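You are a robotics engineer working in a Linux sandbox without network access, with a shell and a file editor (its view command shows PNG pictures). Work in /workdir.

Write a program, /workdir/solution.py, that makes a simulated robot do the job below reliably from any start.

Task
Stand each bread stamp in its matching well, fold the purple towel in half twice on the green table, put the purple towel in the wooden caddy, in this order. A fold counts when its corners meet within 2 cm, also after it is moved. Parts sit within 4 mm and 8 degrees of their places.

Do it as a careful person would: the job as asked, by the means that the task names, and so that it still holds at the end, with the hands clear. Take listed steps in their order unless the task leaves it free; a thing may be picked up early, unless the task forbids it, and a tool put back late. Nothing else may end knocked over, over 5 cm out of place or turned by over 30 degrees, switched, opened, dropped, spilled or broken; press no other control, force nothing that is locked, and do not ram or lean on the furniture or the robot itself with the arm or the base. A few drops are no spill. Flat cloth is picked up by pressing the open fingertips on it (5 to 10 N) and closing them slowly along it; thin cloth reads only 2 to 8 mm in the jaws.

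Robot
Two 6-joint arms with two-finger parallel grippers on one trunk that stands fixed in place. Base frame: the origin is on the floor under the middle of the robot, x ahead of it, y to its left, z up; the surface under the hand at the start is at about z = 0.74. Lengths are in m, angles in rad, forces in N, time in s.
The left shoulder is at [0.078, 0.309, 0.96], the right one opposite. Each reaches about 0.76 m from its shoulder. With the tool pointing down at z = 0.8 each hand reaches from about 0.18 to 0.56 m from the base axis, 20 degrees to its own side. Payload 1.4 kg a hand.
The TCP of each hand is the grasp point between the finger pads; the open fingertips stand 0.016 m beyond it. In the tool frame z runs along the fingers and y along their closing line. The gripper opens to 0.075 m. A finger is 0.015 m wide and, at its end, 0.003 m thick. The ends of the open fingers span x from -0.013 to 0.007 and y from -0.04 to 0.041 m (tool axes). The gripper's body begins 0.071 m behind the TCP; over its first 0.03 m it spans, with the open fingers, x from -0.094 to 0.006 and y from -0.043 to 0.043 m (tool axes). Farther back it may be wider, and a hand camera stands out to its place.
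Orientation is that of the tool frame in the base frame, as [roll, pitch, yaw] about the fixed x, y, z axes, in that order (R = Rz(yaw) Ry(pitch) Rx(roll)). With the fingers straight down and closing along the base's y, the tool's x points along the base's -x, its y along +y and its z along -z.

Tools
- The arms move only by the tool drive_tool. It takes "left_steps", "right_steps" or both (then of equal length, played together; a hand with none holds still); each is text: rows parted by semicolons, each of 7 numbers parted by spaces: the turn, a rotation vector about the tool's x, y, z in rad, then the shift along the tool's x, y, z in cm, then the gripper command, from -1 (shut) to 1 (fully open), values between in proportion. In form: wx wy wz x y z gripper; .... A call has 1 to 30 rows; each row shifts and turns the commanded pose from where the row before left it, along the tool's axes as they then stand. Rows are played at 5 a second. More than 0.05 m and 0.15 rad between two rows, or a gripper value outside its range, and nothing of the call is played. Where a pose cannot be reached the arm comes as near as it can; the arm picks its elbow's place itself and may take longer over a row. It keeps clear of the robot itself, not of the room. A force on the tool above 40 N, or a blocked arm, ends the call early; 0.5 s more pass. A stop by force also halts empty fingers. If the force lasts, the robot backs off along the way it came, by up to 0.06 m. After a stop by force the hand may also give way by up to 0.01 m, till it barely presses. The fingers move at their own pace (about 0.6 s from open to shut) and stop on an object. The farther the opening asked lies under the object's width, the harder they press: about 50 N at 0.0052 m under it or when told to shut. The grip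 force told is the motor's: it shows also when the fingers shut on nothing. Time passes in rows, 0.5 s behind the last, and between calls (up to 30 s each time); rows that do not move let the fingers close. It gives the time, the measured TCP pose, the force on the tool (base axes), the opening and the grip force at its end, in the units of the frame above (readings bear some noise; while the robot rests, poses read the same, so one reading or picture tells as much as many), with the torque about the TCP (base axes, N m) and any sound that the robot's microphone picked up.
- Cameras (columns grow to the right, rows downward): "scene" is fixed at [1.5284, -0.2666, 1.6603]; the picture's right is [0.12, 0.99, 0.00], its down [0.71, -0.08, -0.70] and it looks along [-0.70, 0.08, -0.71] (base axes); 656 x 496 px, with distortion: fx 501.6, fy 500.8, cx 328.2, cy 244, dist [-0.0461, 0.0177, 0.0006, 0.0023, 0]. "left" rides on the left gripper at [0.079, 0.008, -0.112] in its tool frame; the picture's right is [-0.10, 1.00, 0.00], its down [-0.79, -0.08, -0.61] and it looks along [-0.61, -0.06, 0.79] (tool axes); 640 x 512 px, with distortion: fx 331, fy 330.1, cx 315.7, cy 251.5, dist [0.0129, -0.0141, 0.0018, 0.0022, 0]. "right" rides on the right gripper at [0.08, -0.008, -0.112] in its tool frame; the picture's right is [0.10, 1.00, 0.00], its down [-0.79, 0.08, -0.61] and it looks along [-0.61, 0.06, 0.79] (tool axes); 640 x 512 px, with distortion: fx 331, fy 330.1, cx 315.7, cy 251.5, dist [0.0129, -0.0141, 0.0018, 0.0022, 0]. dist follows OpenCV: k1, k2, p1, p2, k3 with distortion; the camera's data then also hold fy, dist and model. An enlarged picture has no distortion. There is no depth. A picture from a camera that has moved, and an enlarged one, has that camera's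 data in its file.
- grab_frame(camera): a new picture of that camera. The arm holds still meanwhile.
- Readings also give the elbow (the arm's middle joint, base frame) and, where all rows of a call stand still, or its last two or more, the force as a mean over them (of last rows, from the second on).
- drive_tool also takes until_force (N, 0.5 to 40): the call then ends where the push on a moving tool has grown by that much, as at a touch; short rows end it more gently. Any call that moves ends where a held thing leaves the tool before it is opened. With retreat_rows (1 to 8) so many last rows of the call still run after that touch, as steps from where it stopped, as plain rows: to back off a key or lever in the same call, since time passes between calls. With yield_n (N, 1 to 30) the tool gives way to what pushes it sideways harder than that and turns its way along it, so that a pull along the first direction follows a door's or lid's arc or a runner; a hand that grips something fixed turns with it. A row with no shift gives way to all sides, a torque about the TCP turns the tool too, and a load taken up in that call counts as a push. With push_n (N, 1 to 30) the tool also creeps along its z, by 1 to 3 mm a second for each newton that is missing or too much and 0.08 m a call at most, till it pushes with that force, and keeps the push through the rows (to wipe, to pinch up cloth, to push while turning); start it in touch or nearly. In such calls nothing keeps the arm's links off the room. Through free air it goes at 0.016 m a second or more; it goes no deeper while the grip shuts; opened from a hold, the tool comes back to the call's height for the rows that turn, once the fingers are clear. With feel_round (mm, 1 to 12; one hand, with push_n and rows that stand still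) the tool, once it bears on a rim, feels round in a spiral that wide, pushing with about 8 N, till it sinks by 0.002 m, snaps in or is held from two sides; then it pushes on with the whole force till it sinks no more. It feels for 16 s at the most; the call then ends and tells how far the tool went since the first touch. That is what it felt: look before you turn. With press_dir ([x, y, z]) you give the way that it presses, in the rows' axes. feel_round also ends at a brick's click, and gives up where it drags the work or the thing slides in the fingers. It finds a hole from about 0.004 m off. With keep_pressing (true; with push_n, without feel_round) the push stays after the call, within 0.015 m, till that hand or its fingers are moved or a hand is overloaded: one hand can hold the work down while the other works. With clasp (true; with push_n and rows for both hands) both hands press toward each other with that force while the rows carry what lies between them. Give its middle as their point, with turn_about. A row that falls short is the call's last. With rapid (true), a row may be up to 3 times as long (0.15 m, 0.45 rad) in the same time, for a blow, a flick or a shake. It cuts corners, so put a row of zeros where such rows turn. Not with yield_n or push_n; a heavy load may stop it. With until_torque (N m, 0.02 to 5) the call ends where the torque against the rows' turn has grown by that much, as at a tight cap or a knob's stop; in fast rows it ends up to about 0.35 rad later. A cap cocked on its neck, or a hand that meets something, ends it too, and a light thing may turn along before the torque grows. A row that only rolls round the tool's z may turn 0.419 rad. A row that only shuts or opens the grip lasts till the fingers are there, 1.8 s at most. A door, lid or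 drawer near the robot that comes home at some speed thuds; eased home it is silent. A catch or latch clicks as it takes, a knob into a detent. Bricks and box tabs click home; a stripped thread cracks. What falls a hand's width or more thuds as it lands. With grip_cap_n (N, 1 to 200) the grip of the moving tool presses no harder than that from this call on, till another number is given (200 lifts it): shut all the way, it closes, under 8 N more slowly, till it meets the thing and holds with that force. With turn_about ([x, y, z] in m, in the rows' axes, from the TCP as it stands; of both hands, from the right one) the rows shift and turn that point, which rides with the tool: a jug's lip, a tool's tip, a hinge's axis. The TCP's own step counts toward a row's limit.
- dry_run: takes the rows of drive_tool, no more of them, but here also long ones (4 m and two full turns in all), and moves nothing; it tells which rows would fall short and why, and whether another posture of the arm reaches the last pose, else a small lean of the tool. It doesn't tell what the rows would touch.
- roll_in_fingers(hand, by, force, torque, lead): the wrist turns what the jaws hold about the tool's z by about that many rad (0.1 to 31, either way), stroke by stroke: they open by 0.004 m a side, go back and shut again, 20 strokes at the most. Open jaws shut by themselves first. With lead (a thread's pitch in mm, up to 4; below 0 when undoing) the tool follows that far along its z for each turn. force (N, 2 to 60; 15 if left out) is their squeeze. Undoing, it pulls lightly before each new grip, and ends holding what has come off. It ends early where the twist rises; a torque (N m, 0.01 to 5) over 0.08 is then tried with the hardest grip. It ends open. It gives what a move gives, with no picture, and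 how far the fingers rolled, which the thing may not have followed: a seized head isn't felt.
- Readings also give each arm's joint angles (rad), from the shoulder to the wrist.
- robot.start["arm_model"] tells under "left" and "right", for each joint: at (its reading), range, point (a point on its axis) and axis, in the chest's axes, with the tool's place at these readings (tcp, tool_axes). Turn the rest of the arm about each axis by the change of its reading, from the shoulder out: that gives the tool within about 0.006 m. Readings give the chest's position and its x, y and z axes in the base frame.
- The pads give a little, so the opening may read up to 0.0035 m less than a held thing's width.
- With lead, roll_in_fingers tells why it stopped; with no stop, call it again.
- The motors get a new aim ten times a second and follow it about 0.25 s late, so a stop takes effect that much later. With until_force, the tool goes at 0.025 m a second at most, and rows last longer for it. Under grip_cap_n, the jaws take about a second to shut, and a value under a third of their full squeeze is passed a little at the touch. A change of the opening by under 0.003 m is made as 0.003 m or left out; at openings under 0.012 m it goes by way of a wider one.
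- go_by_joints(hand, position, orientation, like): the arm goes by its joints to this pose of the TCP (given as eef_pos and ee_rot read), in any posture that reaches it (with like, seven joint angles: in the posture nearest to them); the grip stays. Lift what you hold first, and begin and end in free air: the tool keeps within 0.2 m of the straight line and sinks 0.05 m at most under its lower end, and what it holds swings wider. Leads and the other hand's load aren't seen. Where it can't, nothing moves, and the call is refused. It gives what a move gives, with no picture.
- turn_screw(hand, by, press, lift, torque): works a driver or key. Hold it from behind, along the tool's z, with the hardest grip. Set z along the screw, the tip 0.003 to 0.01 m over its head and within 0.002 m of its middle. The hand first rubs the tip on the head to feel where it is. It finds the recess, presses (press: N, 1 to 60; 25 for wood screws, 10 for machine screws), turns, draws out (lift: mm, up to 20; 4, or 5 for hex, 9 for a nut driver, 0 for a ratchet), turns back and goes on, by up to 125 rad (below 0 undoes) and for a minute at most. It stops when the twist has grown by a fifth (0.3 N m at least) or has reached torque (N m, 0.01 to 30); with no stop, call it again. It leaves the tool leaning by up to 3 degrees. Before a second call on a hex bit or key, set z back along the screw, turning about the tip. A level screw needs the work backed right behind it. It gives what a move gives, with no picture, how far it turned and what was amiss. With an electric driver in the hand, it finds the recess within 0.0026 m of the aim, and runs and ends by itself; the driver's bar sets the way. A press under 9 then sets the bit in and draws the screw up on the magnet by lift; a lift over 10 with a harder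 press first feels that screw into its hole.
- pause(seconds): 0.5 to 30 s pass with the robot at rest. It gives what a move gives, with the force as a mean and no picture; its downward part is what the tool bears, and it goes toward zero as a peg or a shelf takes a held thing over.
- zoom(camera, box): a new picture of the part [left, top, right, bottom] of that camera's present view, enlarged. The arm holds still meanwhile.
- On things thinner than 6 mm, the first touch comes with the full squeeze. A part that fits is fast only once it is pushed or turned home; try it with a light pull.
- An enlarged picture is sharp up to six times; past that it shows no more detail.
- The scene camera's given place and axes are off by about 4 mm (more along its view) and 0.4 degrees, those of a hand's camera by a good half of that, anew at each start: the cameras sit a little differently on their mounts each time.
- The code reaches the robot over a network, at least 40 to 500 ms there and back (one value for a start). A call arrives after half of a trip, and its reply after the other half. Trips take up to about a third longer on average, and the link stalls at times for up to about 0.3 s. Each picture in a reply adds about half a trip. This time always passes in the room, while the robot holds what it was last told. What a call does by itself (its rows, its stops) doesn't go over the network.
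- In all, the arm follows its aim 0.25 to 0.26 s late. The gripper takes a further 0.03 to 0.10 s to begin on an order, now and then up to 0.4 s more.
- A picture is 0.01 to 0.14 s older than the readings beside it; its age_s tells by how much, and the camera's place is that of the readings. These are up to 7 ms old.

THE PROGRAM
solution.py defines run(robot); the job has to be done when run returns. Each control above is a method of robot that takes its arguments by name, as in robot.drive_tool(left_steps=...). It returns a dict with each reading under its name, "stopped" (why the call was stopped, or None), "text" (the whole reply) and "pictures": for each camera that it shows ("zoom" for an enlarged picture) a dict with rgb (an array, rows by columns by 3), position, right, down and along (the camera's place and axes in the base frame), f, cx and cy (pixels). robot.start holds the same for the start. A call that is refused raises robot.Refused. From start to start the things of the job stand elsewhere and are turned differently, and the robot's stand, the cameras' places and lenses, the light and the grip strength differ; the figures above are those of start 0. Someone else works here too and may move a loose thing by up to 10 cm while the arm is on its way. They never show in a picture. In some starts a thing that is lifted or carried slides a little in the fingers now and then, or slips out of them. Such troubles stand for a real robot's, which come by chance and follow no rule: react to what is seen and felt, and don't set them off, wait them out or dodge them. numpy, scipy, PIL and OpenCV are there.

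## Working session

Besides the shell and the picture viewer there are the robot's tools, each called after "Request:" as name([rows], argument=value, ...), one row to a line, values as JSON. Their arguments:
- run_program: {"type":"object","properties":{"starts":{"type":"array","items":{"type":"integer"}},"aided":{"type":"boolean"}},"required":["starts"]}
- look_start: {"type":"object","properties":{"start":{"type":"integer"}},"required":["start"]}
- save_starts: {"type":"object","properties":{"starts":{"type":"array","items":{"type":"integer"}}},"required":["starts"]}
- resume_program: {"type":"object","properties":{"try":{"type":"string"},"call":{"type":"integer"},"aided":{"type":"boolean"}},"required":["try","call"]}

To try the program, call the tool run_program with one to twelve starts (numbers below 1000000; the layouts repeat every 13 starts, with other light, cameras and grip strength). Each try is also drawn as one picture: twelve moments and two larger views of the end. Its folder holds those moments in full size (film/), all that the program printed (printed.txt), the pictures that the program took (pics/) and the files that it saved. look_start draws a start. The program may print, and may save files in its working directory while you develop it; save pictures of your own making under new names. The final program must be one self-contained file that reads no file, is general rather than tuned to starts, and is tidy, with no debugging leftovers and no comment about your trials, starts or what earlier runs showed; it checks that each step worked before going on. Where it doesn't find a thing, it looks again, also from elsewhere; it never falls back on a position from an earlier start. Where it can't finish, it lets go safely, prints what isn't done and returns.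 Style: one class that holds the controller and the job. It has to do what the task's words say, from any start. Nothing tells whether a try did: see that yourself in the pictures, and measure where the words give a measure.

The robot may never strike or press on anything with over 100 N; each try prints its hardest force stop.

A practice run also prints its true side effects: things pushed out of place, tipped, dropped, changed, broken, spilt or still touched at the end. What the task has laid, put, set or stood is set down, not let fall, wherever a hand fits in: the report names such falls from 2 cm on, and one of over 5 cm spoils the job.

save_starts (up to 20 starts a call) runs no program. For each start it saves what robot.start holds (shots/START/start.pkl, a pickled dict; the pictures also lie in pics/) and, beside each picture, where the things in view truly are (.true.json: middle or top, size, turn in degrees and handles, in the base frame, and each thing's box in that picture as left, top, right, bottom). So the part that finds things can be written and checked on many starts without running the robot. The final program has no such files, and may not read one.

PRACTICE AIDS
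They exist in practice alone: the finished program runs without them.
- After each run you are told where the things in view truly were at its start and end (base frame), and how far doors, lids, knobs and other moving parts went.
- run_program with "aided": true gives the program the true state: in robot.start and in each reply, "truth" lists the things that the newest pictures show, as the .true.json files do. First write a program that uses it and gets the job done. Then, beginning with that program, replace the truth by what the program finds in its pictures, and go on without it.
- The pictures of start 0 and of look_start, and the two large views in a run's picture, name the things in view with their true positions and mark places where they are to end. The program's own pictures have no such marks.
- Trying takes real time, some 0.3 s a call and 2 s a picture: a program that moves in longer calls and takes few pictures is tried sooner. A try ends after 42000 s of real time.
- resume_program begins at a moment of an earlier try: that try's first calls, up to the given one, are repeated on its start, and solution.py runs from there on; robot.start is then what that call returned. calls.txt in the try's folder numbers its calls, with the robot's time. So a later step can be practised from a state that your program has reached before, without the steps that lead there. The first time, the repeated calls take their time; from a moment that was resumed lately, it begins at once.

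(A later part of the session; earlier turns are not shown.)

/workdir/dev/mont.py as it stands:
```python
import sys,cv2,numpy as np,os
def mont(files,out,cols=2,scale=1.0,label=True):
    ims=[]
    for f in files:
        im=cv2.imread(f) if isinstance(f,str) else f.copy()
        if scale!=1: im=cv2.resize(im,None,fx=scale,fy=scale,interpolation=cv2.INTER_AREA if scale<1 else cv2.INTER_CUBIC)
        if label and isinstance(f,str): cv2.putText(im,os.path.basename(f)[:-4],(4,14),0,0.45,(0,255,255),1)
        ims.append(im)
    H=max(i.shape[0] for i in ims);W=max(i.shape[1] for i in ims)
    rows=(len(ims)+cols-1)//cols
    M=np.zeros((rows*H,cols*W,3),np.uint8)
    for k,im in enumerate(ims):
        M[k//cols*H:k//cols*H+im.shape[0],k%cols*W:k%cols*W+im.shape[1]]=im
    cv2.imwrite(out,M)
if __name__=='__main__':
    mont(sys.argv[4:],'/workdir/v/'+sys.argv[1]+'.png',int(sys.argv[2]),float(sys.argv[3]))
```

```bash
cd /workdir; cat src/c_towel.py src/x_cloth.py src/dev_tail.py
```

```text
    # ---- handling cloth

    def tip(self, hand):
        return fingertips(*self.pose(hand))

    def cloth_axes(self, hand, points, across, least=0.0):
        """The most upright tool whose jaws close level along a direction and that reaches all the points."""
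        choices = []
        for sign, tilt in product((1, -1), np.arange(-0.6, 0.81, 0.05)):
            axes = tool_axes(heading(sign * across) - np.pi / 2, tilt)
            room = min(self.room(hand, *tips_at(point, axes)[:2]) for point in points)
            choices.append((abs(tilt - least) + 20 * max(0, 0.08 - room) + 0.05 * abs(joints_of(hand, points[0], axes)[0][5]), room, axes))
        _, room, axes = min(choices, key=lambda choice: choice[0])
        return axes if room > 0.02 else None

    def leaning(self, hand, point, axes, way, *rest, **named):
        """The step to a point with the fingers leaned toward a way as little as the arm's reach allows."""
        for lean in np.arange(0, 1.2, 0.02):
            step = tips_at(point, turn(lean * np.cross(way, Z)) @ axes, *rest, **named)
            if self.room(hand, *step[:2]) > 0.06:
                return step
        raise Trouble(f"the {hand} hand can't reach {point.round(2)}")

    def reaching(self, hand, point, axes, *rest, **named):
        return self.leaning(hand, point, axes, unit(flat(point) - flat(shoulder(hand))), *rest, **named)

    def pinch(self, spots, axes, gap, inward=np.zeros(3), rise=0.0):
        """Presses the open fingertips on the cloth and closes them along it; returns where they hold it.

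        At an edge, the outer finger slides on the table to catch every layer, while the one that lies
        inward, higher by rise, stays still so that the layers don't slide on each other.
        """
        ways = {hand: level(heading(axes[hand][:, 1])) * np.sign(axes[hand][:, 1] @ inward) for hand in spots}
        aims, misses, push = dict(spots), dict.fromkeys(spots, 0), 4 if rise else 7

        def at(hand, height, opening, *rest):
            lean = turn(min(0.2, rise / max(opening, 0.02)) * np.cross(ways[hand], Z))
            return tips_at(aims[hand] + height * Z + ways[hand] * (gap - opening) / 2, lean @ axes[hand], opening, *rest)

        for _ in range(3):
            aims = {hand: aims[hand] - misses[hand] for hand in spots}
            self.drive({hand: [at(hand, 0.015, gap, 0), at(hand, 0.006, gap), at(hand, -0.001, gap, 4, 2)] for hand in spots})
            misses = {hand: flat(self.tip(hand)) - spots[hand] for hand in spots}
            self.note(misses=list(misses.values()))
            if max(abs(misses[hand] @ axes[hand][:, 1]) for hand in spots) < (0.004 if rise else 0.0025):
                break
        aims = {hand: aims[hand] + 0.008 * ways[hand] for hand in spots}
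        for opening in np.linspace(gap, 0.017, 4 if rise else 2)[1:]:
            if self.drive({hand: [Step(push=push), at(hand, -0.001, opening, push, 3 if rise else 6)] for hand in spots}):
                continue
            for hand in spots:
                lag = (gap - self.width(hand)) / 2 - (self.tip(hand) - spots[hand] - misses[hand]) @ ways[hand]
                aims[hand] = aims[hand] + np.clip(lag, -0.01, 0.01) * ways[hand]
                self.note(lag=lag, z=self.tip(hand)[2])
        self.drive({hand: [at(hand, -0.001, 0.0, push, 2), Step(rows=2)] for hand in spots})
        for _ in range(3):
            weak = [hand for hand in spots if self.reading[hand + "_grip_force"] < 20]
            if weak:
                self.drive({hand: [Step(opening=self.width(hand) + 0.004), Step(opening=0.0), Step(rows=2)] for hand in weak})
        self.note(planned=[spots[hand] + misses[hand] + ways[hand] * gap / 2 for hand in spots], got=[self.tip(hand) for hand in spots], w=[self.width(hand) for hand in spots])
        return {hand: flat(self.tip(hand)) for hand in spots}

    def edge_grip(self, hand, edge, gap):
        """Spot, axes and azimuth for a pinch on a far edge: as square to it and as upright as the arm allows."""
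        choices = []
        for azimuth, tilt in product(np.radians(np.arange(50, 91, 2.5)), np.arange(-0.6, 0.7, 0.05)):
            way, axes = level(azimuth + np.pi / 2), tool_axes(azimuth, tilt)
            spot = edge + 0.008 * X + gap / 2 * way
            room = min(self.room(hand, *tips_at(spot + along * way + 0.012 * Z, turn(lean * np.cross(way, Z)) @ axes)[:2])
                       for along, lean in ((0, 0), (0, 0.09), (gap / 2 - 0.012, 0.2), (gap / 2, 0.2)))
            choices.append((0.4 * abs(tilt - 0.45 * (hand == RIGHT)) - azimuth + 20 * max(0, 0.1 - room), spot, axes, azimuth))
        return min(choices, key=lambda choice: choice[0])[1:]

    def find_towel(self):
        """The flat towel's middle and the direction of its short sides, from its far edge."""
        middle = self.table_corner + [0.2, 0.28, 0]
        view = self.scene_view(middle, 0.75)
        points = towel_points(view, middle)
        if len(points) < 0.5 * TOWEL_WIDTH * TOWEL_LENGTH * 1e6:
            raise Trouble("the towel is not seen lying open")
        far_left, far_right = corner_of(points, X + Y), corner_of(points, X - Y)
        along = unit(far_left - far_right)
        across = np.cross(along, Z)
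        whole = np.linalg.norm(far_left - far_right) > TOWEL_LENGTH - 0.015
        far = (far_left + far_right) / 2 if whole else far_left - TOWEL_LENGTH / 2 * along
        return Record(view=view, middle=far - TOWEL_WIDTH / 2 * across, across=across, along=along, whole=whole, points=points)

    def folded_points(self, middle, width):
        points = towel_points(self.scene_view(middle, width), middle, 0.003)
        if len(points) < 0.12 * TOWEL_WIDTH * TOWEL_LENGTH * 1e6:
            raise Trouble("the towel is not seen where it was laid")
        return points

    def drag_towel(self, towel, shift):
        """Slides the towel, with the right hand's open fingers pressed on the side that leads."""
        spots = [towel.middle + (TOWEL_LENGTH / 2 - 0.05) * np.sign(shift @ towel.along) * towel.along + part * towel.across
                 for part in np.arange(-0.11, 0.111, 0.01)]
        for spot in sorted(spots, key=lambda spot: -unit(spot - towel.middle) @ shift):
            axes = self.cloth_axes(RIGHT, [spot + 0.03 * Z, spot + shift + 0.03 * Z], towel.along)
            if min(spot[0], spot[0] + shift[0]) > self.table_corner[0] + 0.035 and axes is not None:
                break
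        else:
            raise Trouble("the towel can't be slid within reach")
        self.drive(self.swing({RIGHT: tips_at(spot + 0.04 * Z, axes, 0.05)}))
        self.drive({RIGHT: [tips_at(spot + 0.005 * Z, axes), tips_at(spot - 0.002 * Z, axes, push=5, rows=2),
                            tips_at(spot + shift - 0.002 * Z, axes), Step(rows=1), Step(push=0), tips_at(spot + shift + 0.04 * Z, axes)]}, pace=0.03)
        self.park(RIGHT)

    def towel_within_reach(self):
        """Slides the towel till both hands reach its long middle line; returns it with their spots and axes."""
        for _ in range(4):
            towel = self.find_towel()
            spots = {hand: towel.middle + SIDE[hand] * HALF_SPAN * towel.along for hand in SIDE}
            axes = {hand: self.cloth_axes(hand, [spots[hand] + 0.03 * Z], towel.across) for hand in SIDE}
            if towel.whole and all(one is not None and one[2, 2] < -0.86 for one in axes.values()):
                return towel, spots, axes
            goal = flat([self.table_corner[0] + 0.075 + HALF_SPAN * abs(towel.along[0]),
                         self.caddy.t[1] - 0.165 - TOWEL_LENGTH / 2 * towel.along[1] - TOWEL_WIDTH / 2 * abs(towel.across[1])])
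            self.drag_towel(towel, np.maximum(goal - towel.middle, [-0.07, -1, 0]))
        raise Trouble("the towel does not come within reach")

    def fold_lengthwise(self):
        """Lifts the towel by its long middle line, so that the halves hang together, and draws it back onto the table."""
        towel, spots, axes = self.towel_within_reach()
        self.drive(self.swing({hand: tips_at(spots[hand] + 0.03 * Z, axes[hand], 0.04) for hand in SIDE}))
        spots = {hand: spots[hand] + cloth_shift(self.hand_view(hand), towel.view, spots[hand])[0] for hand in SIDE}
        self.pinch(spots, axes, 0.04)
        edge = flat([self.table_corner[0], self.caddy.t[1] - 0.41])

        def held(hand, ahead, height, *rest, **named):
            straight = turn(-heading(towel.across) * Z) @ axes[hand]
            return tips_at(edge + [ahead, SIDE[hand] * HALF_SPAN, height], straight, *rest, **named)

        self.drive({hand: [tips_at(spots[hand] + 0.02 * Z, axes[hand], push=0, rows=2), held(hand, towel.middle[0] - edge[0] - 0.06, 0.13),
                           held(hand, -0.03, 0.17), held(hand, -0.03, 0.05)] for hand in SIDE}, pace=0.03)
        self.drive({hand: [held(hand, 0.09, 0.035), held(hand, 0.16, 0.015), held(hand, 0.172, 0.012, 0.024, rows=2),
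                           held(hand, 0.19, 0.012, rows=2), held(hand, 0.18, 0.065)] for hand in SIDE}, pace=0.02)
        self.park(*SIDE)

    def fold_across(self):
        """Takes the strip by its left end, draws it up toward the caddy and lays that end on the other one."""
        middle = flat([self.table_corner[0] + 0.1, self.caddy.t[1] - 0.41])
        points = self.folded_points(middle, 0.6)
        seen_corner = corner_of(points, Y - X)
        spot = seen_corner + [0.072, -0.014, 0]
        axes = self.cloth_axes(RIGHT, [spot, spot + 0.08 * Z], Y)
        self.drive(self.swing({RIGHT: tips_at(spot + [-0.04, 0, 0.08], axes, 0.048)}))
        points = towel_points(self.hand_view(RIGHT), spot, 0.003)
        corner = corner_of(points, Y - X)
        bite = self.pinch({RIGHT: border_of(points, corner + 0.072 * X, Y) - 0.014 * Y}, {RIGHT: axes}, 0.048, -Y, 0.004)[RIGHT]
        top = np.array([bite[0], self.caddy.t[1] - 0.065, TABLE_Z + 0.185])
        self.drive({RIGHT: [tips_at(bite + 0.02 * Z, axes, push=0, rows=2), self.leaning(RIGHT, top, axes, Y)]}, pace=0.025)
        tail = corner_of(self.folded_points(flat(top) - 0.2 * Y, 0.45), -X - Y) + corner - seen_corner
        end = tail + (corner - bite) * [-1, 1, 0] - [0.008, 0.009, 0]
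        self.note(seen_corner=seen_corner, corner=corner, bite=bite, tail=tail, end=end)

        def laid(back, height, lean, *rest, **named):
            return self.leaning(RIGHT, end + [0, back, height], turn(lean * X) @ tool_axes(0, 0.1), X, *rest, **named)

        self.drive({RIGHT: [laid(0.13, 0.125, 0.4), laid(0.05, 0.055, 0.7), laid(0, 0.012, 0.95), Step(rows=1)]}, pace=0.022)
        self.drive({RIGHT: [laid(0.005, 0.02, 0.95, 0.025, rows=2), Step(rows=1), laid(-0.05, 0.03, 0.95, rows=3), laid(-0.09, 0.1, 0.6)]})
        self.park(RIGHT)

    def stow_towel(self):
        """Hangs the folded towel from both hands by its closed long edge, turns it and drapes it into the caddy."""
        points = self.folded_points(flat([self.table_corner[0] + 0.1, self.caddy.t[1] - 0.3]), 0.45)
        middle, gap = flat(points.mean(0)), 0.068
        ends = {hand: border_of(points, middle + 0.04 * X, SIDE[hand] * Y) for hand in SIDE}
        edges = {hand: border_of(points, ends[hand] - inset * Y, X) for hand, inset in ((LEFT, 0.043), (RIGHT, -0.035))}
        breadth = edges[RIGHT][0] - border_of(points, edges[RIGHT], -X)[0]
        self.drive(self.swing({hand: tips_at(*self.edge_grip(hand, edges[hand] + [0, -0.02 * (hand == LEFT), 0.06], gap)[:2], FULL_OPENING) for hand in SIDE}))
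        spots, axes, azimuths = {}, {}, {}
        for hand in SIDE:
            self.note(scene=edges[hand], end=ends[hand])
            points = towel_points(self.hand_view(hand), edges[hand], 0.005)
            edges[hand] = border_of(points, edges[hand], X)
            spots[hand], axes[hand], azimuths[hand] = self.edge_grip(hand, edges[hand], gap)
            self.note(hand=edges[hand], end=border_of(points, edges[hand] - 0.04 * X, SIDE[hand] * Y), axes=axes[hand][:, 2], az=azimuths[hand])
        grips = self.pinch(spots, axes, gap, -X, 0.0035)
        here = flat([np.mean([grips[hand][0] for hand in SIDE]), np.mean([ends[hand][1] for hand in SIDE])])
        hang = breadth - (edges[RIGHT][0] - here[0])
        self.note(grips=list(grips.values()), here=here, hang=hang)
        quarter = heading(self.caddy.R[:, 0]) - np.pi / 2

        def held(hand, place, height, part, *rest, **named):
            spin = turn(part * quarter * Z)
            lean = turn(0.75 * (hand == RIGHT) * min(1, 1.5 * part) * Y)
            upright = spin @ lean @ tool_axes(azimuths[hand], 0.45 * (hand == RIGHT))
            return self.reaching(hand, place + spin @ (grips[hand] - here + 0.004 * SIDE[hand] * Y) + height * Z, upright, *rest, **named)

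        def inside(x, y):
            return placed(self.caddy, np.array([x, y, 0]))

        self.drive({hand: [self.reaching(hand, grips[hand] + 0.02 * Z, axes[hand], push=0, rows=2), held(hand, here + [-0.02, 0.01, 0], 0.08, 0.04),
                           held(hand, here + [-0.04, 0.02, 0], hang + 0.06, 0.15)] for hand in SIDE}, pace=0.03)
        self.peek(here + [-0.04, 0, 0.07], "up")
        self.drive({hand: [held(hand, inside(-0.09, -0.16), hang + 0.08, 0.5), held(hand, inside(-0.04, -0.04), hang + 0.07, 0.85),
                           held(hand, inside(-0.012, 0.032), hang + 0.05, 1)] for hand in SIDE}, pace=0.03)
        self.peek(inside(0, 0.04) + 0.07 * Z, "over")
        last = 0.026 - 0.95 * hang
        drape = (0.03, hang + 0.024), (0.0, hang + 0.002), (last + 0.027, 0.066), (last, 0.032)
        self.drive({hand: [held(hand, inside(-0.012, y), height, 1) for y, height in drape] for hand in SIDE}, pace=0.018)
        self.peek(inside(0, -0.03), "laid")
        self.drive({hand: [held(hand, inside(-0.012, last - 0.015), 0.045, 1, 0.04, rows=2), held(hand, inside(-0.012, last - 0.05), 0.06, 1),
                           held(hand, inside(-0.04, last - 0.05) + 0.04 * SIDE[hand] * Y, 0.15, 0.8)] for hand in SIDE}, pace=0.03)
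        self.park(RIGHT)
        self.park(LEFT)
def rect(points, way):
    """centre, outward normal nearest to way, sizes along way and across"""
    centre, size, angle = cv2.minAreaRect(np.float32(points[:, :2]))
    k = max(range(4), key=lambda k: level(np.radians(angle) + k * np.pi / 2) @ way)
    return Record(middle=flat(centre), way=level(np.radians(angle) + k * np.pi / 2), size=(size[k % 2], size[1 - k % 2]))
def shove(j, hand, start, end, angle, push=4, gap=0.075):
    choices = []
    for az, tilt in product(np.arange(-np.pi, np.pi, 0.1), np.arange(-0.5, 0.61, 0.1)):
        steps = [tips_at(start + part * (end - start) + 0.02 * Z, tool_axes(az + part * angle, tilt)) for part in (0, 0.5, 1)]
        room = min(j.room(hand, *s[:2]) for s in steps)
        q6 = [j.joints(hand, *s[:2])[5] for s in steps]
        if abs(np.diff(q6)).max() < 2: choices.append((abs(tilt) + 20 * max(0, 0.1 - room) + 0.05 * max(np.abs(q6)), az, tilt, room))
    _, az, tilt, room = min(choices); j.note(az=az, tilt=tilt, room=room, angle=angle, shift=end - start)
    def at(part, h, *r, **k): return tips_at(start + part * (end - start) + h * Z, tool_axes(az + part * angle, tilt), *r, **k)
    j.drive({hand: j.swing({hand: at(0, 0.05, gap)})[hand] + [at(0, 0.015)]})
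    j.drive({hand: [at(0, 0.003, push=push, rows=3), at(0.5, 0.003), at(1, 0.003), Step(rows=1), Step(push=0), at(1, 0.06)]}, pace=0.03)

import builtins, os, pickle, time
np.set_printoptions(precision=4, suppress=True, linewidth=170)
def log(*a):
    with open('log.txt', 'a') as f: builtins.print(*a, file=f)
def things(r): return {t['name'] + ('_top' if 'top' in t else ''): t for t in r.get('truth', [])}
def start_no(): return int(os.getcwd().split('start')[-1].split('_')[0])
class Spy:
    def __init__(s, robot): s.r = robot; s.start = robot.start; s.Refused = robot.Refused; s.truth = things(robot.start); s.n = 0; s.pics = []
    def __getattr__(s, name):
        def call(**kw):
            r = getattr(s.r, name)(**kw); s.n += 1; s.truth.update(things(r)); s.last = r
            x = [l for l in r['text'].split('\n') if not l.startswith(('left_', 'right_', 'chest', 'clock', 'left joints', 'right joints'))]
            if any(x) and name == "drive_tool": log('  TEXT', s.n, ' '.join(x)[:300])
            return r
        return call
class Dev(Job):
    def __init__(s, robot):
        super().__init__(Spy(robot))
    def drive(s, *a, **k):
        r = super().drive(*a, **k)
        if s.overview is not None: s.save()
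        return r
    def show(s, *hands, tag=''):
        for h in hands:
            p, R = s.pose(h); g, G = s.goal[h][:2]
            dq = joints_of(h, *s.read_pose(h))[0] - joints_of(h, *s.aim[h])[0]
            log(tag, '#%d' % s.robot.n, h[0], 't', s.reading['clock'], p, 'err', ((p - g) * 1000).round(1), np.degrees(G @ turn_between(G, R)).round(1), 'dq', (dq * 1000).round(), 'F', s.reading[h + '_force'], 'w', s.width(h), s.reading[h + '_grip_force'])
    def towel(s, tag=''):
        t = s.robot.truth['purple towel']
        C = np.array(t['own_corners']); D = np.linalg.norm(C[:, None] - C[None], axis=2)
        u = unit((np.array(t['centre']) - C.mean(0)) * [1, 1, 0]); a = turn(0.62 * Z) @ u; rel = (C[:3] - C[3]) @ np.array([a, np.cross(a, Z), Z]).T
        if D.max() < 0.09: log('TOWEL', tag, '#%d' % s.robot.n, 'at', C[3].round(3), 'loop,closed,up', *(rel * 1000).round().astype(int), 'max', round(D.max() * 1000), 'top', t['top_z'], 'open', t['lies_open'])
        else: log('TOWEL', tag, '#%d' % s.robot.n, C.round(3).tolist(), 'd01,d23', (D[[0, 2], [1, 3]] * 1000).round(), 'top', t['top_z'], 'open', t['lies_open'])
        return C
    def save(s, name='state.pkl'):
        pickle.dump({k: v for k, v in s.__dict__.items() if k not in ('robot', 'reading', 'fit_log') and not k.startswith('overview')} | dict(goal={h: tuple(g) for h, g in s.goal.items()}, overview=Record(K=s.overview.K, R=s.overview.R, t=s.overview.t, image=np.zeros((*s.overview.image.shape[:2], 0)))), open('%03d_' % s.robot.n + name, 'wb'))
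    def load(s, f):
        d = pickle.load(open(f, 'rb')); s.__dict__.update(d)
        s.goal = {h: Step(*g) for h, g in d['goal'].items()}; s.overview.image = np.zeros((496, 656, 0))
    def z(s, p, w=0.6, tag=''):
        s.scene_view(np.array(p, float), w); return s.towel(tag)

def dry(j, plans):
    aim, goal = dict(j.aim), dict(j.goal)
    k = {h + '_steps': ';'.join(j.row_to(h, s._replace(opening=0.0)) for s in plans[h]) for h in plans}
    j.aim, j.goal = aim, goal
    return j.robot.dry_run(**k)
Dev.note = lambda s, **k: log('  note', '#%d' % s.robot.n, ' '.join(f'{a} {np.round(b, 4)}' for a, b in k.items()))
def _peek(s, p, tag, w=0.4):
    s.z(p, w, tag); log('    widths', s.width(LEFT), s.width(RIGHT))
Dev.peek = _peek
def _folded_points(s, middle, width):
    P = Job.folded_points(s, middle, width); s.towel('seen'); s.save(); return P
Dev.folded_points = _folded_points
def _find_towel(s):
    T = Job.find_towel(s); C = s.towel('flat'); log('   found', T.middle, C.mean(0), heading(T.across), T.whole); return T
Dev.find_towel = _find_towel
def _calibrate(s):
    Job.calibrate(s); s.off = s.caddy.t - s.robot.truth['wooden caddy']['centre']; s.off[2] = 0; s.save()
    log('CAL off', s.off, 'yaw', heading(s.caddy.R[:, 0]), 'corner', s.table_corner, 'chi', (s.fit_log.fun[39:] ** 2).mean().round(2), len(s.fit_log.fun), *[(s.error[h] * 1000).round().astype(int) for h in SIDE])
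Dev.calibrate = _calibrate
def true_mid(s, kind):
    t = s.robot.truth.get(STAMP_NAMES[kind] + ' bread stamp')
    return (np.array(t['centre']) + s.off, t['tilt']) if t else (np.zeros(3), None)
def report(s, tag, stamp):
    c, tilt = true_mid(s, stamp.kind)
    log('   ', tag, '#%d' % s.robot.n, 't', s.reading['clock'], 'kind', stamp.kind, 'est-true', ((placed(stamp, 0.046 * Z) - c) * 1000).round(1), 'tilt', round(np.degrees(np.arccos(min(1, stamp.R[2, 2]))), 1), tilt, 'true-well', ((c - 0.046 * Z - s.well(stamp.kind)) * 1000).round(1), 'w', s.width(LEFT))
def keep(s, view, tag):
    v = Record(**{k: x for k, x in vars(view).items() if k not in ('chance', 'image')}, rgb=np.uint8(view.image.clip(0, 255).round()))
    pickle.dump(dict(view=v, truth=dict(s.robot.truth), off=getattr(s, 'off', None), caddy=s.caddy, board=s.board, stamps=s.stamps, held=s.held, pose=s.pose(LEFT), corner=s.table_corner), open('%03d_%s.view' % (s.robot.n, tag), 'wb'))
    return view
Dev.hand_view = lambda s, hand: keep(s, Job.hand_view(s, hand), hand)
Dev.scene_view = lambda s, *a: keep(s, Job.scene_view(s, *a), 'scene')
def _survey(s):
    Job.survey(s); b = s.robot.truth['stamp board']
    log('SURVEY board', ((s.board.t - b['centre'] - s.off) * 1000).round(1), np.degrees(heading(s.board.R[:, 0])).round(1), b['yaw'] - 90)
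    for st in s.stamps.values(): report(s, 'found', st)
    s.save()
Dev.survey = _survey
def _see_held(s, view, *a):
    st = Job.see_held(s, view, *a); report(s, 'held', st); return st
Dev.see_held = _see_held
def desc(A):
    az = heading(A[:, 1]) - np.pi / 2; return 'az %d tilt %d' % ((np.degrees(az) + 180) % 360 - 180, np.degrees(np.arctan2(A[:, 2] @ level(az), -A[2, 2])))
def _take(s, stamp, grasp):
    log('TAKE #%d' % s.robot.n, stamp.kind, 'cost %.2f' % grasp.cost, grasp.along, desc(grasp.step.axes), 'real %d' % (time.time() - T0)); Job.take(s, stamp, grasp)
Dev.take = _take
def _release(s, opening):
    k = s.held.kind; log('    release', desc(s.goal[LEFT].axes))
    try: Job.release(s, opening)
    finally:
        if k in s.stamps: report(s, 'SET', s.stamps[k])
    s.save()
Dev.release = _release
T0 = time.time()
def print(*a): log('PRINT', *a); builtins.print(*a)
def _settle(s, *a, **k):
    n = s.robot.n; Job.settle(s, *a, **k); log('    settle', s.robot.n - n, ((s.pose(LEFT)[0] - s.goal[LEFT].position) * 1000).round(1))
Dev.settle = _settle
Dev.peek_hand = lambda s, tag: s.hand_view(LEFT) if getattr(s, 'verbose', 0) else None
```

```bash
cd /workdir; for f in e55 e56 e57 e58 e59 e60 e61 e62; do echo "#### $f"; cat src/$f.py; done; cat src/st.sh src/last.sh
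```

```text
#### e55
GAP, TILT, LOW = 0.06, 0.3, 0.05
def run(robot):
    j = Dev(robot); j.load('/workdir/runs/065_start0/034_state.pkl')
    points = j.folded_points(flat([j.table_corner[0] + 0.1, j.caddy.t[1] - 0.41]), 0.6)
    mid = flat(points.mean(0)); ends = [border_of(points, mid, s * Y, 0.04) for s in (1, -1)]
    mid[1] = (ends[0][1] + ends[1][1]) / 2; sides = [border_of(points, mid, s * X, 0.03) for s in (1, -1)]
    mid[0] = (sides[0][0] + sides[1][0]) / 2; j.note(ends=ends, sides=sides, mid=mid)
    A = tool_axes(0, TILT)
    j.drive(j.swing({RIGHT: tips_at(mid + 0.03 * Z, A, GAP)}))
    got = j.pinch({RIGHT: mid}, {RIGHT: A}, GAP)[RIGHT]; j.hand_view(RIGHT)
    e = j.table_corner[0]; y = j.caddy.t[1] - 0.27
    def at(x, y, h, part, *a, **k): return j.reaching(RIGHT, flat([x, y]) + h * Z, turn(part * np.pi / 2 * Z) @ A, *a, **k)
    j.drive({RIGHT: [tips_at(got + 0.02 * Z, A, push=0, rows=2), at(got[0], got[1], 0.12, 0), at(got[0] - 0.03, got[1], 0.245, 0)]}, pace=0.03)
    j.peek(got + 0.12 * Z, 'hang', 0.5)
    j.drive({RIGHT: [at(e, (y + got[1]) / 2, 0.245, 0.5), at(e - 0.04, y, 0.23, 1), at(e - 0.04, y, LOW + 0.02, 1)]}, pace=0.03)
    j.drive({RIGHT: [at(e + 0.1, y, LOW, 1)]}, pace=0.02); j.peek(flat([e + 0.05, y]), 'half')
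    j.drive({RIGHT: [at(e + 0.2, y, 0.03, 1), at(e + 0.25, y, 0.018, 1)]}, pace=0.02); j.peek(flat([e + 0.13, y]), 'laid')
    j.drive({RIGHT: [at(e + 0.265, y, 0.015, 1, 0.03, rows=2), at(e + 0.285, y, 0.02, 1, rows=2), at(e + 0.27, y, 0.08, 1)]}, pace=0.02)
    j.park(RIGHT); j.peek(flat([e + 0.13, y]), 'end'); log('real', time.time() - T0)
#### e56
OVER = 0.065
def slide(j, start, end, push=4, gap=0.06):
    axes = j.cloth_axes(RIGHT, [start + 0.03 * Z, end + 0.03 * Z], X)
    j.drive(j.swing({RIGHT: tips_at(start + 0.04 * Z, axes, gap)}))
    j.drive({RIGHT: [tips_at(start + 0.008 * Z, axes), tips_at(start, axes, push=push, rows=2), tips_at(end, axes), Step(rows=1), Step(push=0), tips_at(end + 0.05 * Z, axes)]}, pace=0.03)
def run(robot):
    j = Dev(robot); j.load('/workdir/runs/065_start0/034_state.pkl'); ye = j.table_corner[1]
    points = j.folded_points(flat([j.table_corner[0] + 0.1, j.caddy.t[1] - 0.41]), 0.6)
    mid = flat(points.mean(0)); right = border_of(points, mid, -Y, 0.04)
    mid = (border_of(points, right + 0.08 * Y, X) + border_of(points, right + 0.08 * Y, -X)) / 2
    slide(j, flat([mid[0], right[1] + OVER + 0.02]), flat([mid[0] + 0.015, ye + 0.02]))
    j.park(RIGHT)
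    points = j.folded_points(flat([j.table_corner[0] + 0.1, ye + 0.18]), 0.6)
    seen_corner = corner_of(points, Y - X); near = border_of(points, flat([mid[0], ye + 0.03]), -X)
    spot = seen_corner + [0.072, -0.014, 0]
    axes = j.cloth_axes(RIGHT, [spot, spot + 0.08 * Z], Y)
    j.drive(j.swing({RIGHT: tips_at(spot + [-0.04, 0, 0.08], axes, 0.048)}))
    points = towel_points(j.hand_view(RIGHT), spot, 0.003)
    corner = corner_of(points, Y - X)
    bite = j.pinch({RIGHT: border_of(points, corner + 0.072 * X, Y) - 0.014 * Y}, {RIGHT: axes}, 0.048, -Y, 0.004)[RIGHT]
    over = TOWEL_LENGTH - (seen_corner[1] - ye)
    end = flat([near[0] + bite[0] - corner[0], ye - over + (corner - bite)[1] - 0.009])
    j.note(seen_corner=seen_corner, corner=corner, bite=bite, near=near, end=end, over=over)
    def laid(back, height, lean, *rest, **named):
        return j.leaning(RIGHT, end + [0, back, height], turn(lean * X) @ tool_axes(0, 0.1), X, *rest, **named)
    span = bite[1] - end[1]
    j.drive({RIGHT: [tips_at(bite + 0.02 * Z, axes, push=0, rows=2), laid(span - 0.05, 0.08, 0), laid(span - 0.14, 0.14, 0.1), laid(0.13, 0.125, 0.2), laid(0.05, 0.055, 0.2), laid(0, 0.012, 0.15), Step(rows=1)]}, pace=0.025)
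    j.peek(end + 0.08 * Y, 'laid')
    j.drive({RIGHT: [laid(0, 0.012, 0.15, 0.04, rows=2), Step(rows=2), laid(-0.01, 0.1, 0.0)]})
    j.park(RIGHT)
    points = j.folded_points(flat([j.table_corner[0] + 0.1, ye + 0.08]), 0.4)
    loop = border_of(points, flat(points.mean(0)), Y, 0.04)
    mid = (border_of(points, loop - 0.05 * Y, X) + border_of(points, loop - 0.05 * Y, -X)) / 2
    slide(j, mid, flat([j.table_corner[0] + 0.11, j.caddy.t[1] - 0.24]), 3)
    j.park(RIGHT); j.peek(flat([j.table_corner[0] + 0.1, j.caddy.t[1] - 0.3]), 'end'); log('real', time.time() - T0)
#### e57
def run(robot):
    j = Dev(robot); j.load('/workdir/runs/077_start0/020_state.pkl')
    points = j.folded_points(flat([j.table_corner[0] + 0.1, j.caddy.t[1] - 0.3]), 0.45)
    mid = flat(points.mean(0)); goal = flat([j.table_corner[0] + 0.16, j.caddy.t[1] - 0.33])
    def at(p, az, h, *r, **k): return tips_at(p + h * Z, tool_axes(az, 0), *r, **k)
    a0 = -1.2
    j.drive(j.swing({RIGHT: at(mid, a0, 0.04, 0.075)}))
    j.drive({RIGHT: [at(mid, a0, 0.012), at(mid, a0, 0.003, push=3, rows=2), at(goal, a0 + 0.5, 0.003), at(goal, a0 + 1.5, 0.003)]}, pace=0.025)
    j.peek(goal, 'half'); j.show(RIGHT)
    j.drive({RIGHT: [at(goal, a0 + 2.5, 0.003), Step(rows=1), Step(push=0), at(goal, a0 + 2.5, 0.06)]}, pace=0.025)
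    j.park(RIGHT); j.peek(goal, 'end'); log('real', time.time() - T0)
#### e58
def run(robot):
    j = Dev(robot); j.load('/workdir/runs/078_start0/006_state.pkl')
    def inside(x, y): return placed(j.caddy, np.array([x, y, 0]))
    goal = inside(0, -0.255); way = j.caddy.R[:, 1]
    p = rect(j.folded_points(goal, 0.5), way); j.note(size=p.size)
    shove(j, RIGHT, p.middle, goal, heading(way) - heading(p.way)); j.park(RIGHT)
    points = j.folded_points(goal, 0.45); p = rect(points, way); j.note(size=p.size, miss=p.middle - goal, ang=heading(p.way))
    edge = border_of(points, p.middle, p.way); gap = 0.06
    spot = edge + (0.008 - gap / 2) * p.way
    axes = j.cloth_axes(LEFT, [spot + 0.02 * Z, spot - 0.02 * p.way + 0.06 * Z], p.way); j.note(axes=axes[:, 2])
    j.drive(j.swing({LEFT: j.reaching(LEFT, spot + [-0.03, 0, 0.08], axes, gap)}))
    edge2 = border_of(towel_points(j.hand_view(LEFT), edge, 0.005), edge, p.way); j.note(edge=edge, edge2=edge2)
    bite = j.pinch({LEFT: edge2 + (0.008 - gap / 2) * p.way}, {LEFT: axes}, gap, -p.way, 0.0035)[LEFT]
    def at(p, h, *r, **k): return j.reaching(LEFT, p + h * Z, axes, *r, **k)
    j.drive({LEFT: [at(bite, 0.02, push=0, rows=2), at(bite + 0.02 * Y, 0.065), at(inside(0, -0.13), 0.07)]}, pace=0.025); j.peek(inside(0, -0.15), 'wall')
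    j.drive({LEFT: [at(inside(0, -0.07), 0.05), at(inside(0, 0.0), 0.03), at(inside(0, 0.012), 0.022)]}, pace=0.025); j.peek(inside(0, -0.05), 'in')
    j.drive({LEFT: [at(inside(0, 0.012), 0.022, 0.03, rows=2), Step(rows=1), at(inside(0, 0.012), 0.13)]})
    j.park(LEFT); j.peek(inside(0, -0.03), 'end'); log('real', time.time() - T0)
#### e59
def run(robot):
    j = Dev(robot); j.load('/workdir/runs/077_start0/020_state.pkl')
    def inside(x, y): return placed(j.caddy, np.array([x, y, 0]))
    goal = inside(-0.045, -0.29); way = j.caddy.R[:, 1]
    p = rect(j.folded_points(goal, 0.5), way); j.note(size=p.size)
    shove(j, RIGHT, p.middle, goal, heading(way) - heading(p.way)); j.park(RIGHT)
    points = j.folded_points(goal, 0.45); p = rect(points, way); j.note(size=p.size, miss=p.middle - goal, ang=heading(p.way))
    edge = border_of(points, p.middle, p.way); gap = 0.06
    spot = edge + (0.008 - gap / 2) * p.way
    axes = j.cloth_axes(LEFT, [spot + 0.02 * Z, spot - 0.045 * p.way + 0.06 * Z], p.way); j.note(axes=axes[:, 2])
    j.drive(j.swing({LEFT: j.reaching(LEFT, spot + [-0.03, 0, 0.08], axes, gap)}))
    edge2 = border_of(towel_points(j.hand_view(LEFT), edge, 0.01), edge, p.way); j.note(edge=edge, edge2=edge2)
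    bite = j.pinch({LEFT: edge2 + (0.008 - gap / 2) * p.way}, {LEFT: axes}, gap, -p.way, 0.0035)[LEFT]
    def at(p, h, *r, **k): return j.reaching(LEFT, p + h * Z, axes, *r, **k)
    j.drive({LEFT: [at(bite, 0.02, push=0, rows=2), at(bite, 0.085), at(inside(-0.04, -0.17), 0.1)]}, pace=0.025); j.peek(inside(0, -0.17), 'up')
    j.drive({LEFT: [at(inside(-0.035, -0.1), 0.09), at(inside(-0.03, -0.04), 0.045), at(inside(-0.025, -0.01), 0.022)]}, pace=0.025); j.peek(inside(0, -0.08), 'in')
    j.drive({LEFT: [at(inside(-0.025, -0.005), 0.022, 0.03, rows=2), Step(rows=1), at(inside(-0.025, 0.0), 0.13)]})
    j.park(LEFT); j.peek(inside(0, -0.08), 'let go'); j.save()
    shove(j, LEFT, inside(-0.025, -0.04) + 0.008 * Z, inside(-0.035, -0.036) + 0.008 * Z, 1.75, 5)
    j.park(LEFT); j.peek(inside(0, -0.05), 'end'); log('real', time.time() - T0)
#### e60
def run(robot):
    j = Dev(robot); j.load('/workdir/runs/080_start0/022_state.pkl')
    def inside(x, y): return placed(j.caddy, np.array([x, y, 0]))
    goal = inside(0, -0.034); way = j.caddy.R[:, 1]
    for k in range(2):
        p = rect(towel_points(j.scene_view(goal, 0.45), goal, 0.012), level(1.2)); j.note(size=p.size, miss=p.middle - goal, ang=heading(p.way))
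        shove(j, LEFT, p.middle + 0.008 * Z, goal + 0.008 * Z + 0.2 * (goal - p.middle), 1.1 * (heading(way) - heading(p.way)), 7); j.park(LEFT); j.peek(goal, 'end')
    log('real', time.time() - T0)
#### e61
def run(robot):
    j = Dev(robot); j.load('/workdir/runs/077_start0/020_state.pkl')
    def inside(x, y): return placed(j.caddy, np.array([x, y, 0]))
    goal = inside(-0.035, -0.31); way = turn(0.62 * Z) @ j.caddy.R[:, 1]
    p = rect(j.folded_points(goal, 0.5), j.caddy.R[:, 1]); j.note(size=p.size)
    shove(j, RIGHT, p.middle, goal, heading(way) - heading(p.way), 6); j.park(RIGHT)
    points = j.folded_points(goal, 0.45); p = rect(points, way); j.note(size=p.size, miss=p.middle - goal, ang=heading(p.way) - heading(way))
    out = turn(-0.785 * Z) @ p.way; edge = corner_of(points, out); gap = 0.06
    spot = edge + (0.006 - gap / 2) * out
    axes = j.cloth_axes(LEFT, [spot + 0.02 * Z, spot - 0.045 * out + 0.06 * Z], out); j.note(axes=axes[:, 2])
    j.drive(j.swing({LEFT: j.reaching(LEFT, spot + [-0.03, 0, 0.08], axes, gap)}))
    edge2 = corner_of(towel_points(j.hand_view(LEFT), edge, 0.008), out); j.note(edge=edge, edge2=edge2)
    bite = j.pinch({LEFT: edge2 + (0.006 - gap / 2) * out}, {LEFT: axes}, gap, -out, 0.0035)[LEFT]; j.peek(bite - 0.08 * Y, 'pinched')
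    def at(p, h, *r, **k): return j.reaching(LEFT, p + h * Z, axes, *r, **k)
    j.drive({LEFT: [at(bite, 0.02, push=0, rows=2), at(bite + 0.01 * Y, 0.055), at(inside(-0.03, -0.16), 0.06)]}, pace=0.025); j.peek(inside(0, -0.22), 'up')
    j.drive({LEFT: [at(inside(-0.025, -0.1), 0.055), at(inside(-0.015, -0.05), 0.035), at(inside(-0.005, -0.005), 0.02)]}, pace=0.025); j.peek(inside(0, -0.1), 'in')
    j.drive({LEFT: [at(inside(-0.005, -0.005), 0.02, 0.03, rows=2), Step(rows=1), at(inside(-0.005, 0.0), 0.13)]})
    j.park(LEFT); j.peek(inside(0, -0.08), 'let go'); j.save()
    goal = inside(0, -0.034); want = j.caddy.R[:, 1]; guess = level(0.62)
    for k in range(3):
        p = rect(towel_points(j.scene_view(goal, 0.5), goal, 0.012), guess); j.note(size=p.size, miss=p.middle - goal, ang=heading(p.way)); j.towel('state')
        if np.linalg.norm(p.middle - goal) < 0.008 and p.way @ want > 0.997: break
        lead = 0.025 * Y * (k == 0); angle = heading(want) - heading(p.way)
        shove(j, LEFT, p.middle + lead + 0.008 * Z, goal + turn(angle * Z) @ lead + 0.008 * Z, 1.05 * angle, 7); j.park(LEFT); guess = want
    log('real', time.time() - T0)
#### e62
def run(robot):
    j = Dev(robot); j.load('/workdir/runs/077_start0/020_state.pkl')
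    def inside(x, y): return placed(j.caddy, np.array([x, y, 0]))
    goal = inside(-0.03, -0.305); way = turn((0.62 - np.pi) * Z) @ j.caddy.R[:, 1]
    p = rect(j.folded_points(goal, 0.5), j.caddy.R[:, 1]); j.note(size=p.size)
    shove(j, RIGHT, p.middle, goal, heading(way) - heading(p.way), 6); j.park(RIGHT)
    way = -way; points = j.folded_points(goal, 0.45); p = rect(points, way); j.note(size=p.size, miss=p.middle - goal, ang=heading(p.way) - heading(way))
    out = turn(-0.785 * Z) @ p.way; edge = corner_of(points, out); gap = 0.055
    spot = edge + (0.006 - gap / 2) * out
    axes = j.cloth_axes(LEFT, [spot + 0.02 * Z, spot - 0.045 * out + 0.06 * Z], out); j.note(axes=axes[:, 2])
    j.drive(j.swing({LEFT: j.reaching(LEFT, spot + [-0.03, 0, 0.08], axes, gap)}))
    edge2 = corner_of(towel_points(j.hand_view(LEFT), edge, 0.008), out); j.note(edge=edge, edge2=edge2)
    bite = j.pinch({LEFT: edge2 + (0.006 - gap / 2) * out}, {LEFT: axes}, gap, -out, 0.0035)[LEFT]; j.peek(bite - 0.08 * Y, 'pinched')
    def at(p, h, *r, **k): return j.reaching(LEFT, p + h * Z, axes, *r, **k)
    j.drive({LEFT: [at(bite, 0.02, push=0, rows=2), at(bite + 0.01 * Y, 0.06), at(inside(-0.03, -0.16), 0.07)]}, pace=0.025); j.peek(inside(0, -0.22), 'up')
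    j.drive({LEFT: [at(inside(-0.025, -0.1), 0.07), at(inside(-0.015, -0.04), 0.05), at(inside(-0.005, -0.005), 0.02)]}, pace=0.025); j.peek(inside(0, -0.1), 'in')
    j.drive({LEFT: [at(inside(-0.005, -0.005), 0.02, 0.03, rows=2), Step(rows=1), at(inside(-0.005, 0.0), 0.13)]})
    j.park(LEFT); j.peek(inside(0, -0.08), 'let go'); j.save()
    goal = inside(0, -0.034); want = j.caddy.R[:, 1]; guess = level(0.62)
    for k in range(3):
        p = rect(towel_points(j.scene_view(goal, 0.5), goal, 0.012), guess); j.note(size=p.size, miss=p.middle - goal, ang=heading(p.way)); j.towel('state')
        if np.linalg.norm(p.middle - goal) < 0.008 and p.way @ want > 0.997: break
        lead = 0.025 * Y * (k == 0); angle = heading(want) - heading(p.way)
        shove(j, LEFT, p.middle + lead + 0.008 * Z, goal + turn(angle * Z) @ lead + 0.008 * Z, 1.05 * angle, 7); j.park(LEFT); guess = want
    log('real', time.time() - T0)
#!/bin/sh
cd /workdir; date; for d in $(ls -d runs/* | tail -${1:-1}); do echo "== $d $(tail -n 1 $d/calls.txt)"; grep -v "${SKIP:-routes\|values}" $d/log.txt | sed 's/  */ /g' | cut -c1-170; grep -A30 Traceback $d/printed.txt | grep -v '\^\|~~' | cut -c1-160 | tail -7; done
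#!/bin/sh
# last.sh N cols scale [runs]: logs of the last runs, and their last N pictures in v/a.png (v/b.png ...)
cd /workdir; date; set -- "${1:-6}" "${2:-3}" "${3:-0.8}" "${4:-1}"; names="a b c d e f g h i j k l"
for d in $(ls -d runs/* | tail -$4); do n=${names%% *}; names=${names#* }
echo "== $n $d last call $(tail -n 1 $d/calls.txt)"; grep -v "${SKIP:-note.*lag}" $d/log.txt | cut -c1-230; grep -A22 Traceback $d/printed.txt | grep -v '\^\|~~' | cut -c1-160 | tail -7; python dev/mont.py $n $2 $3 $(ls $d/pics/*.png | tail -$1); done
```

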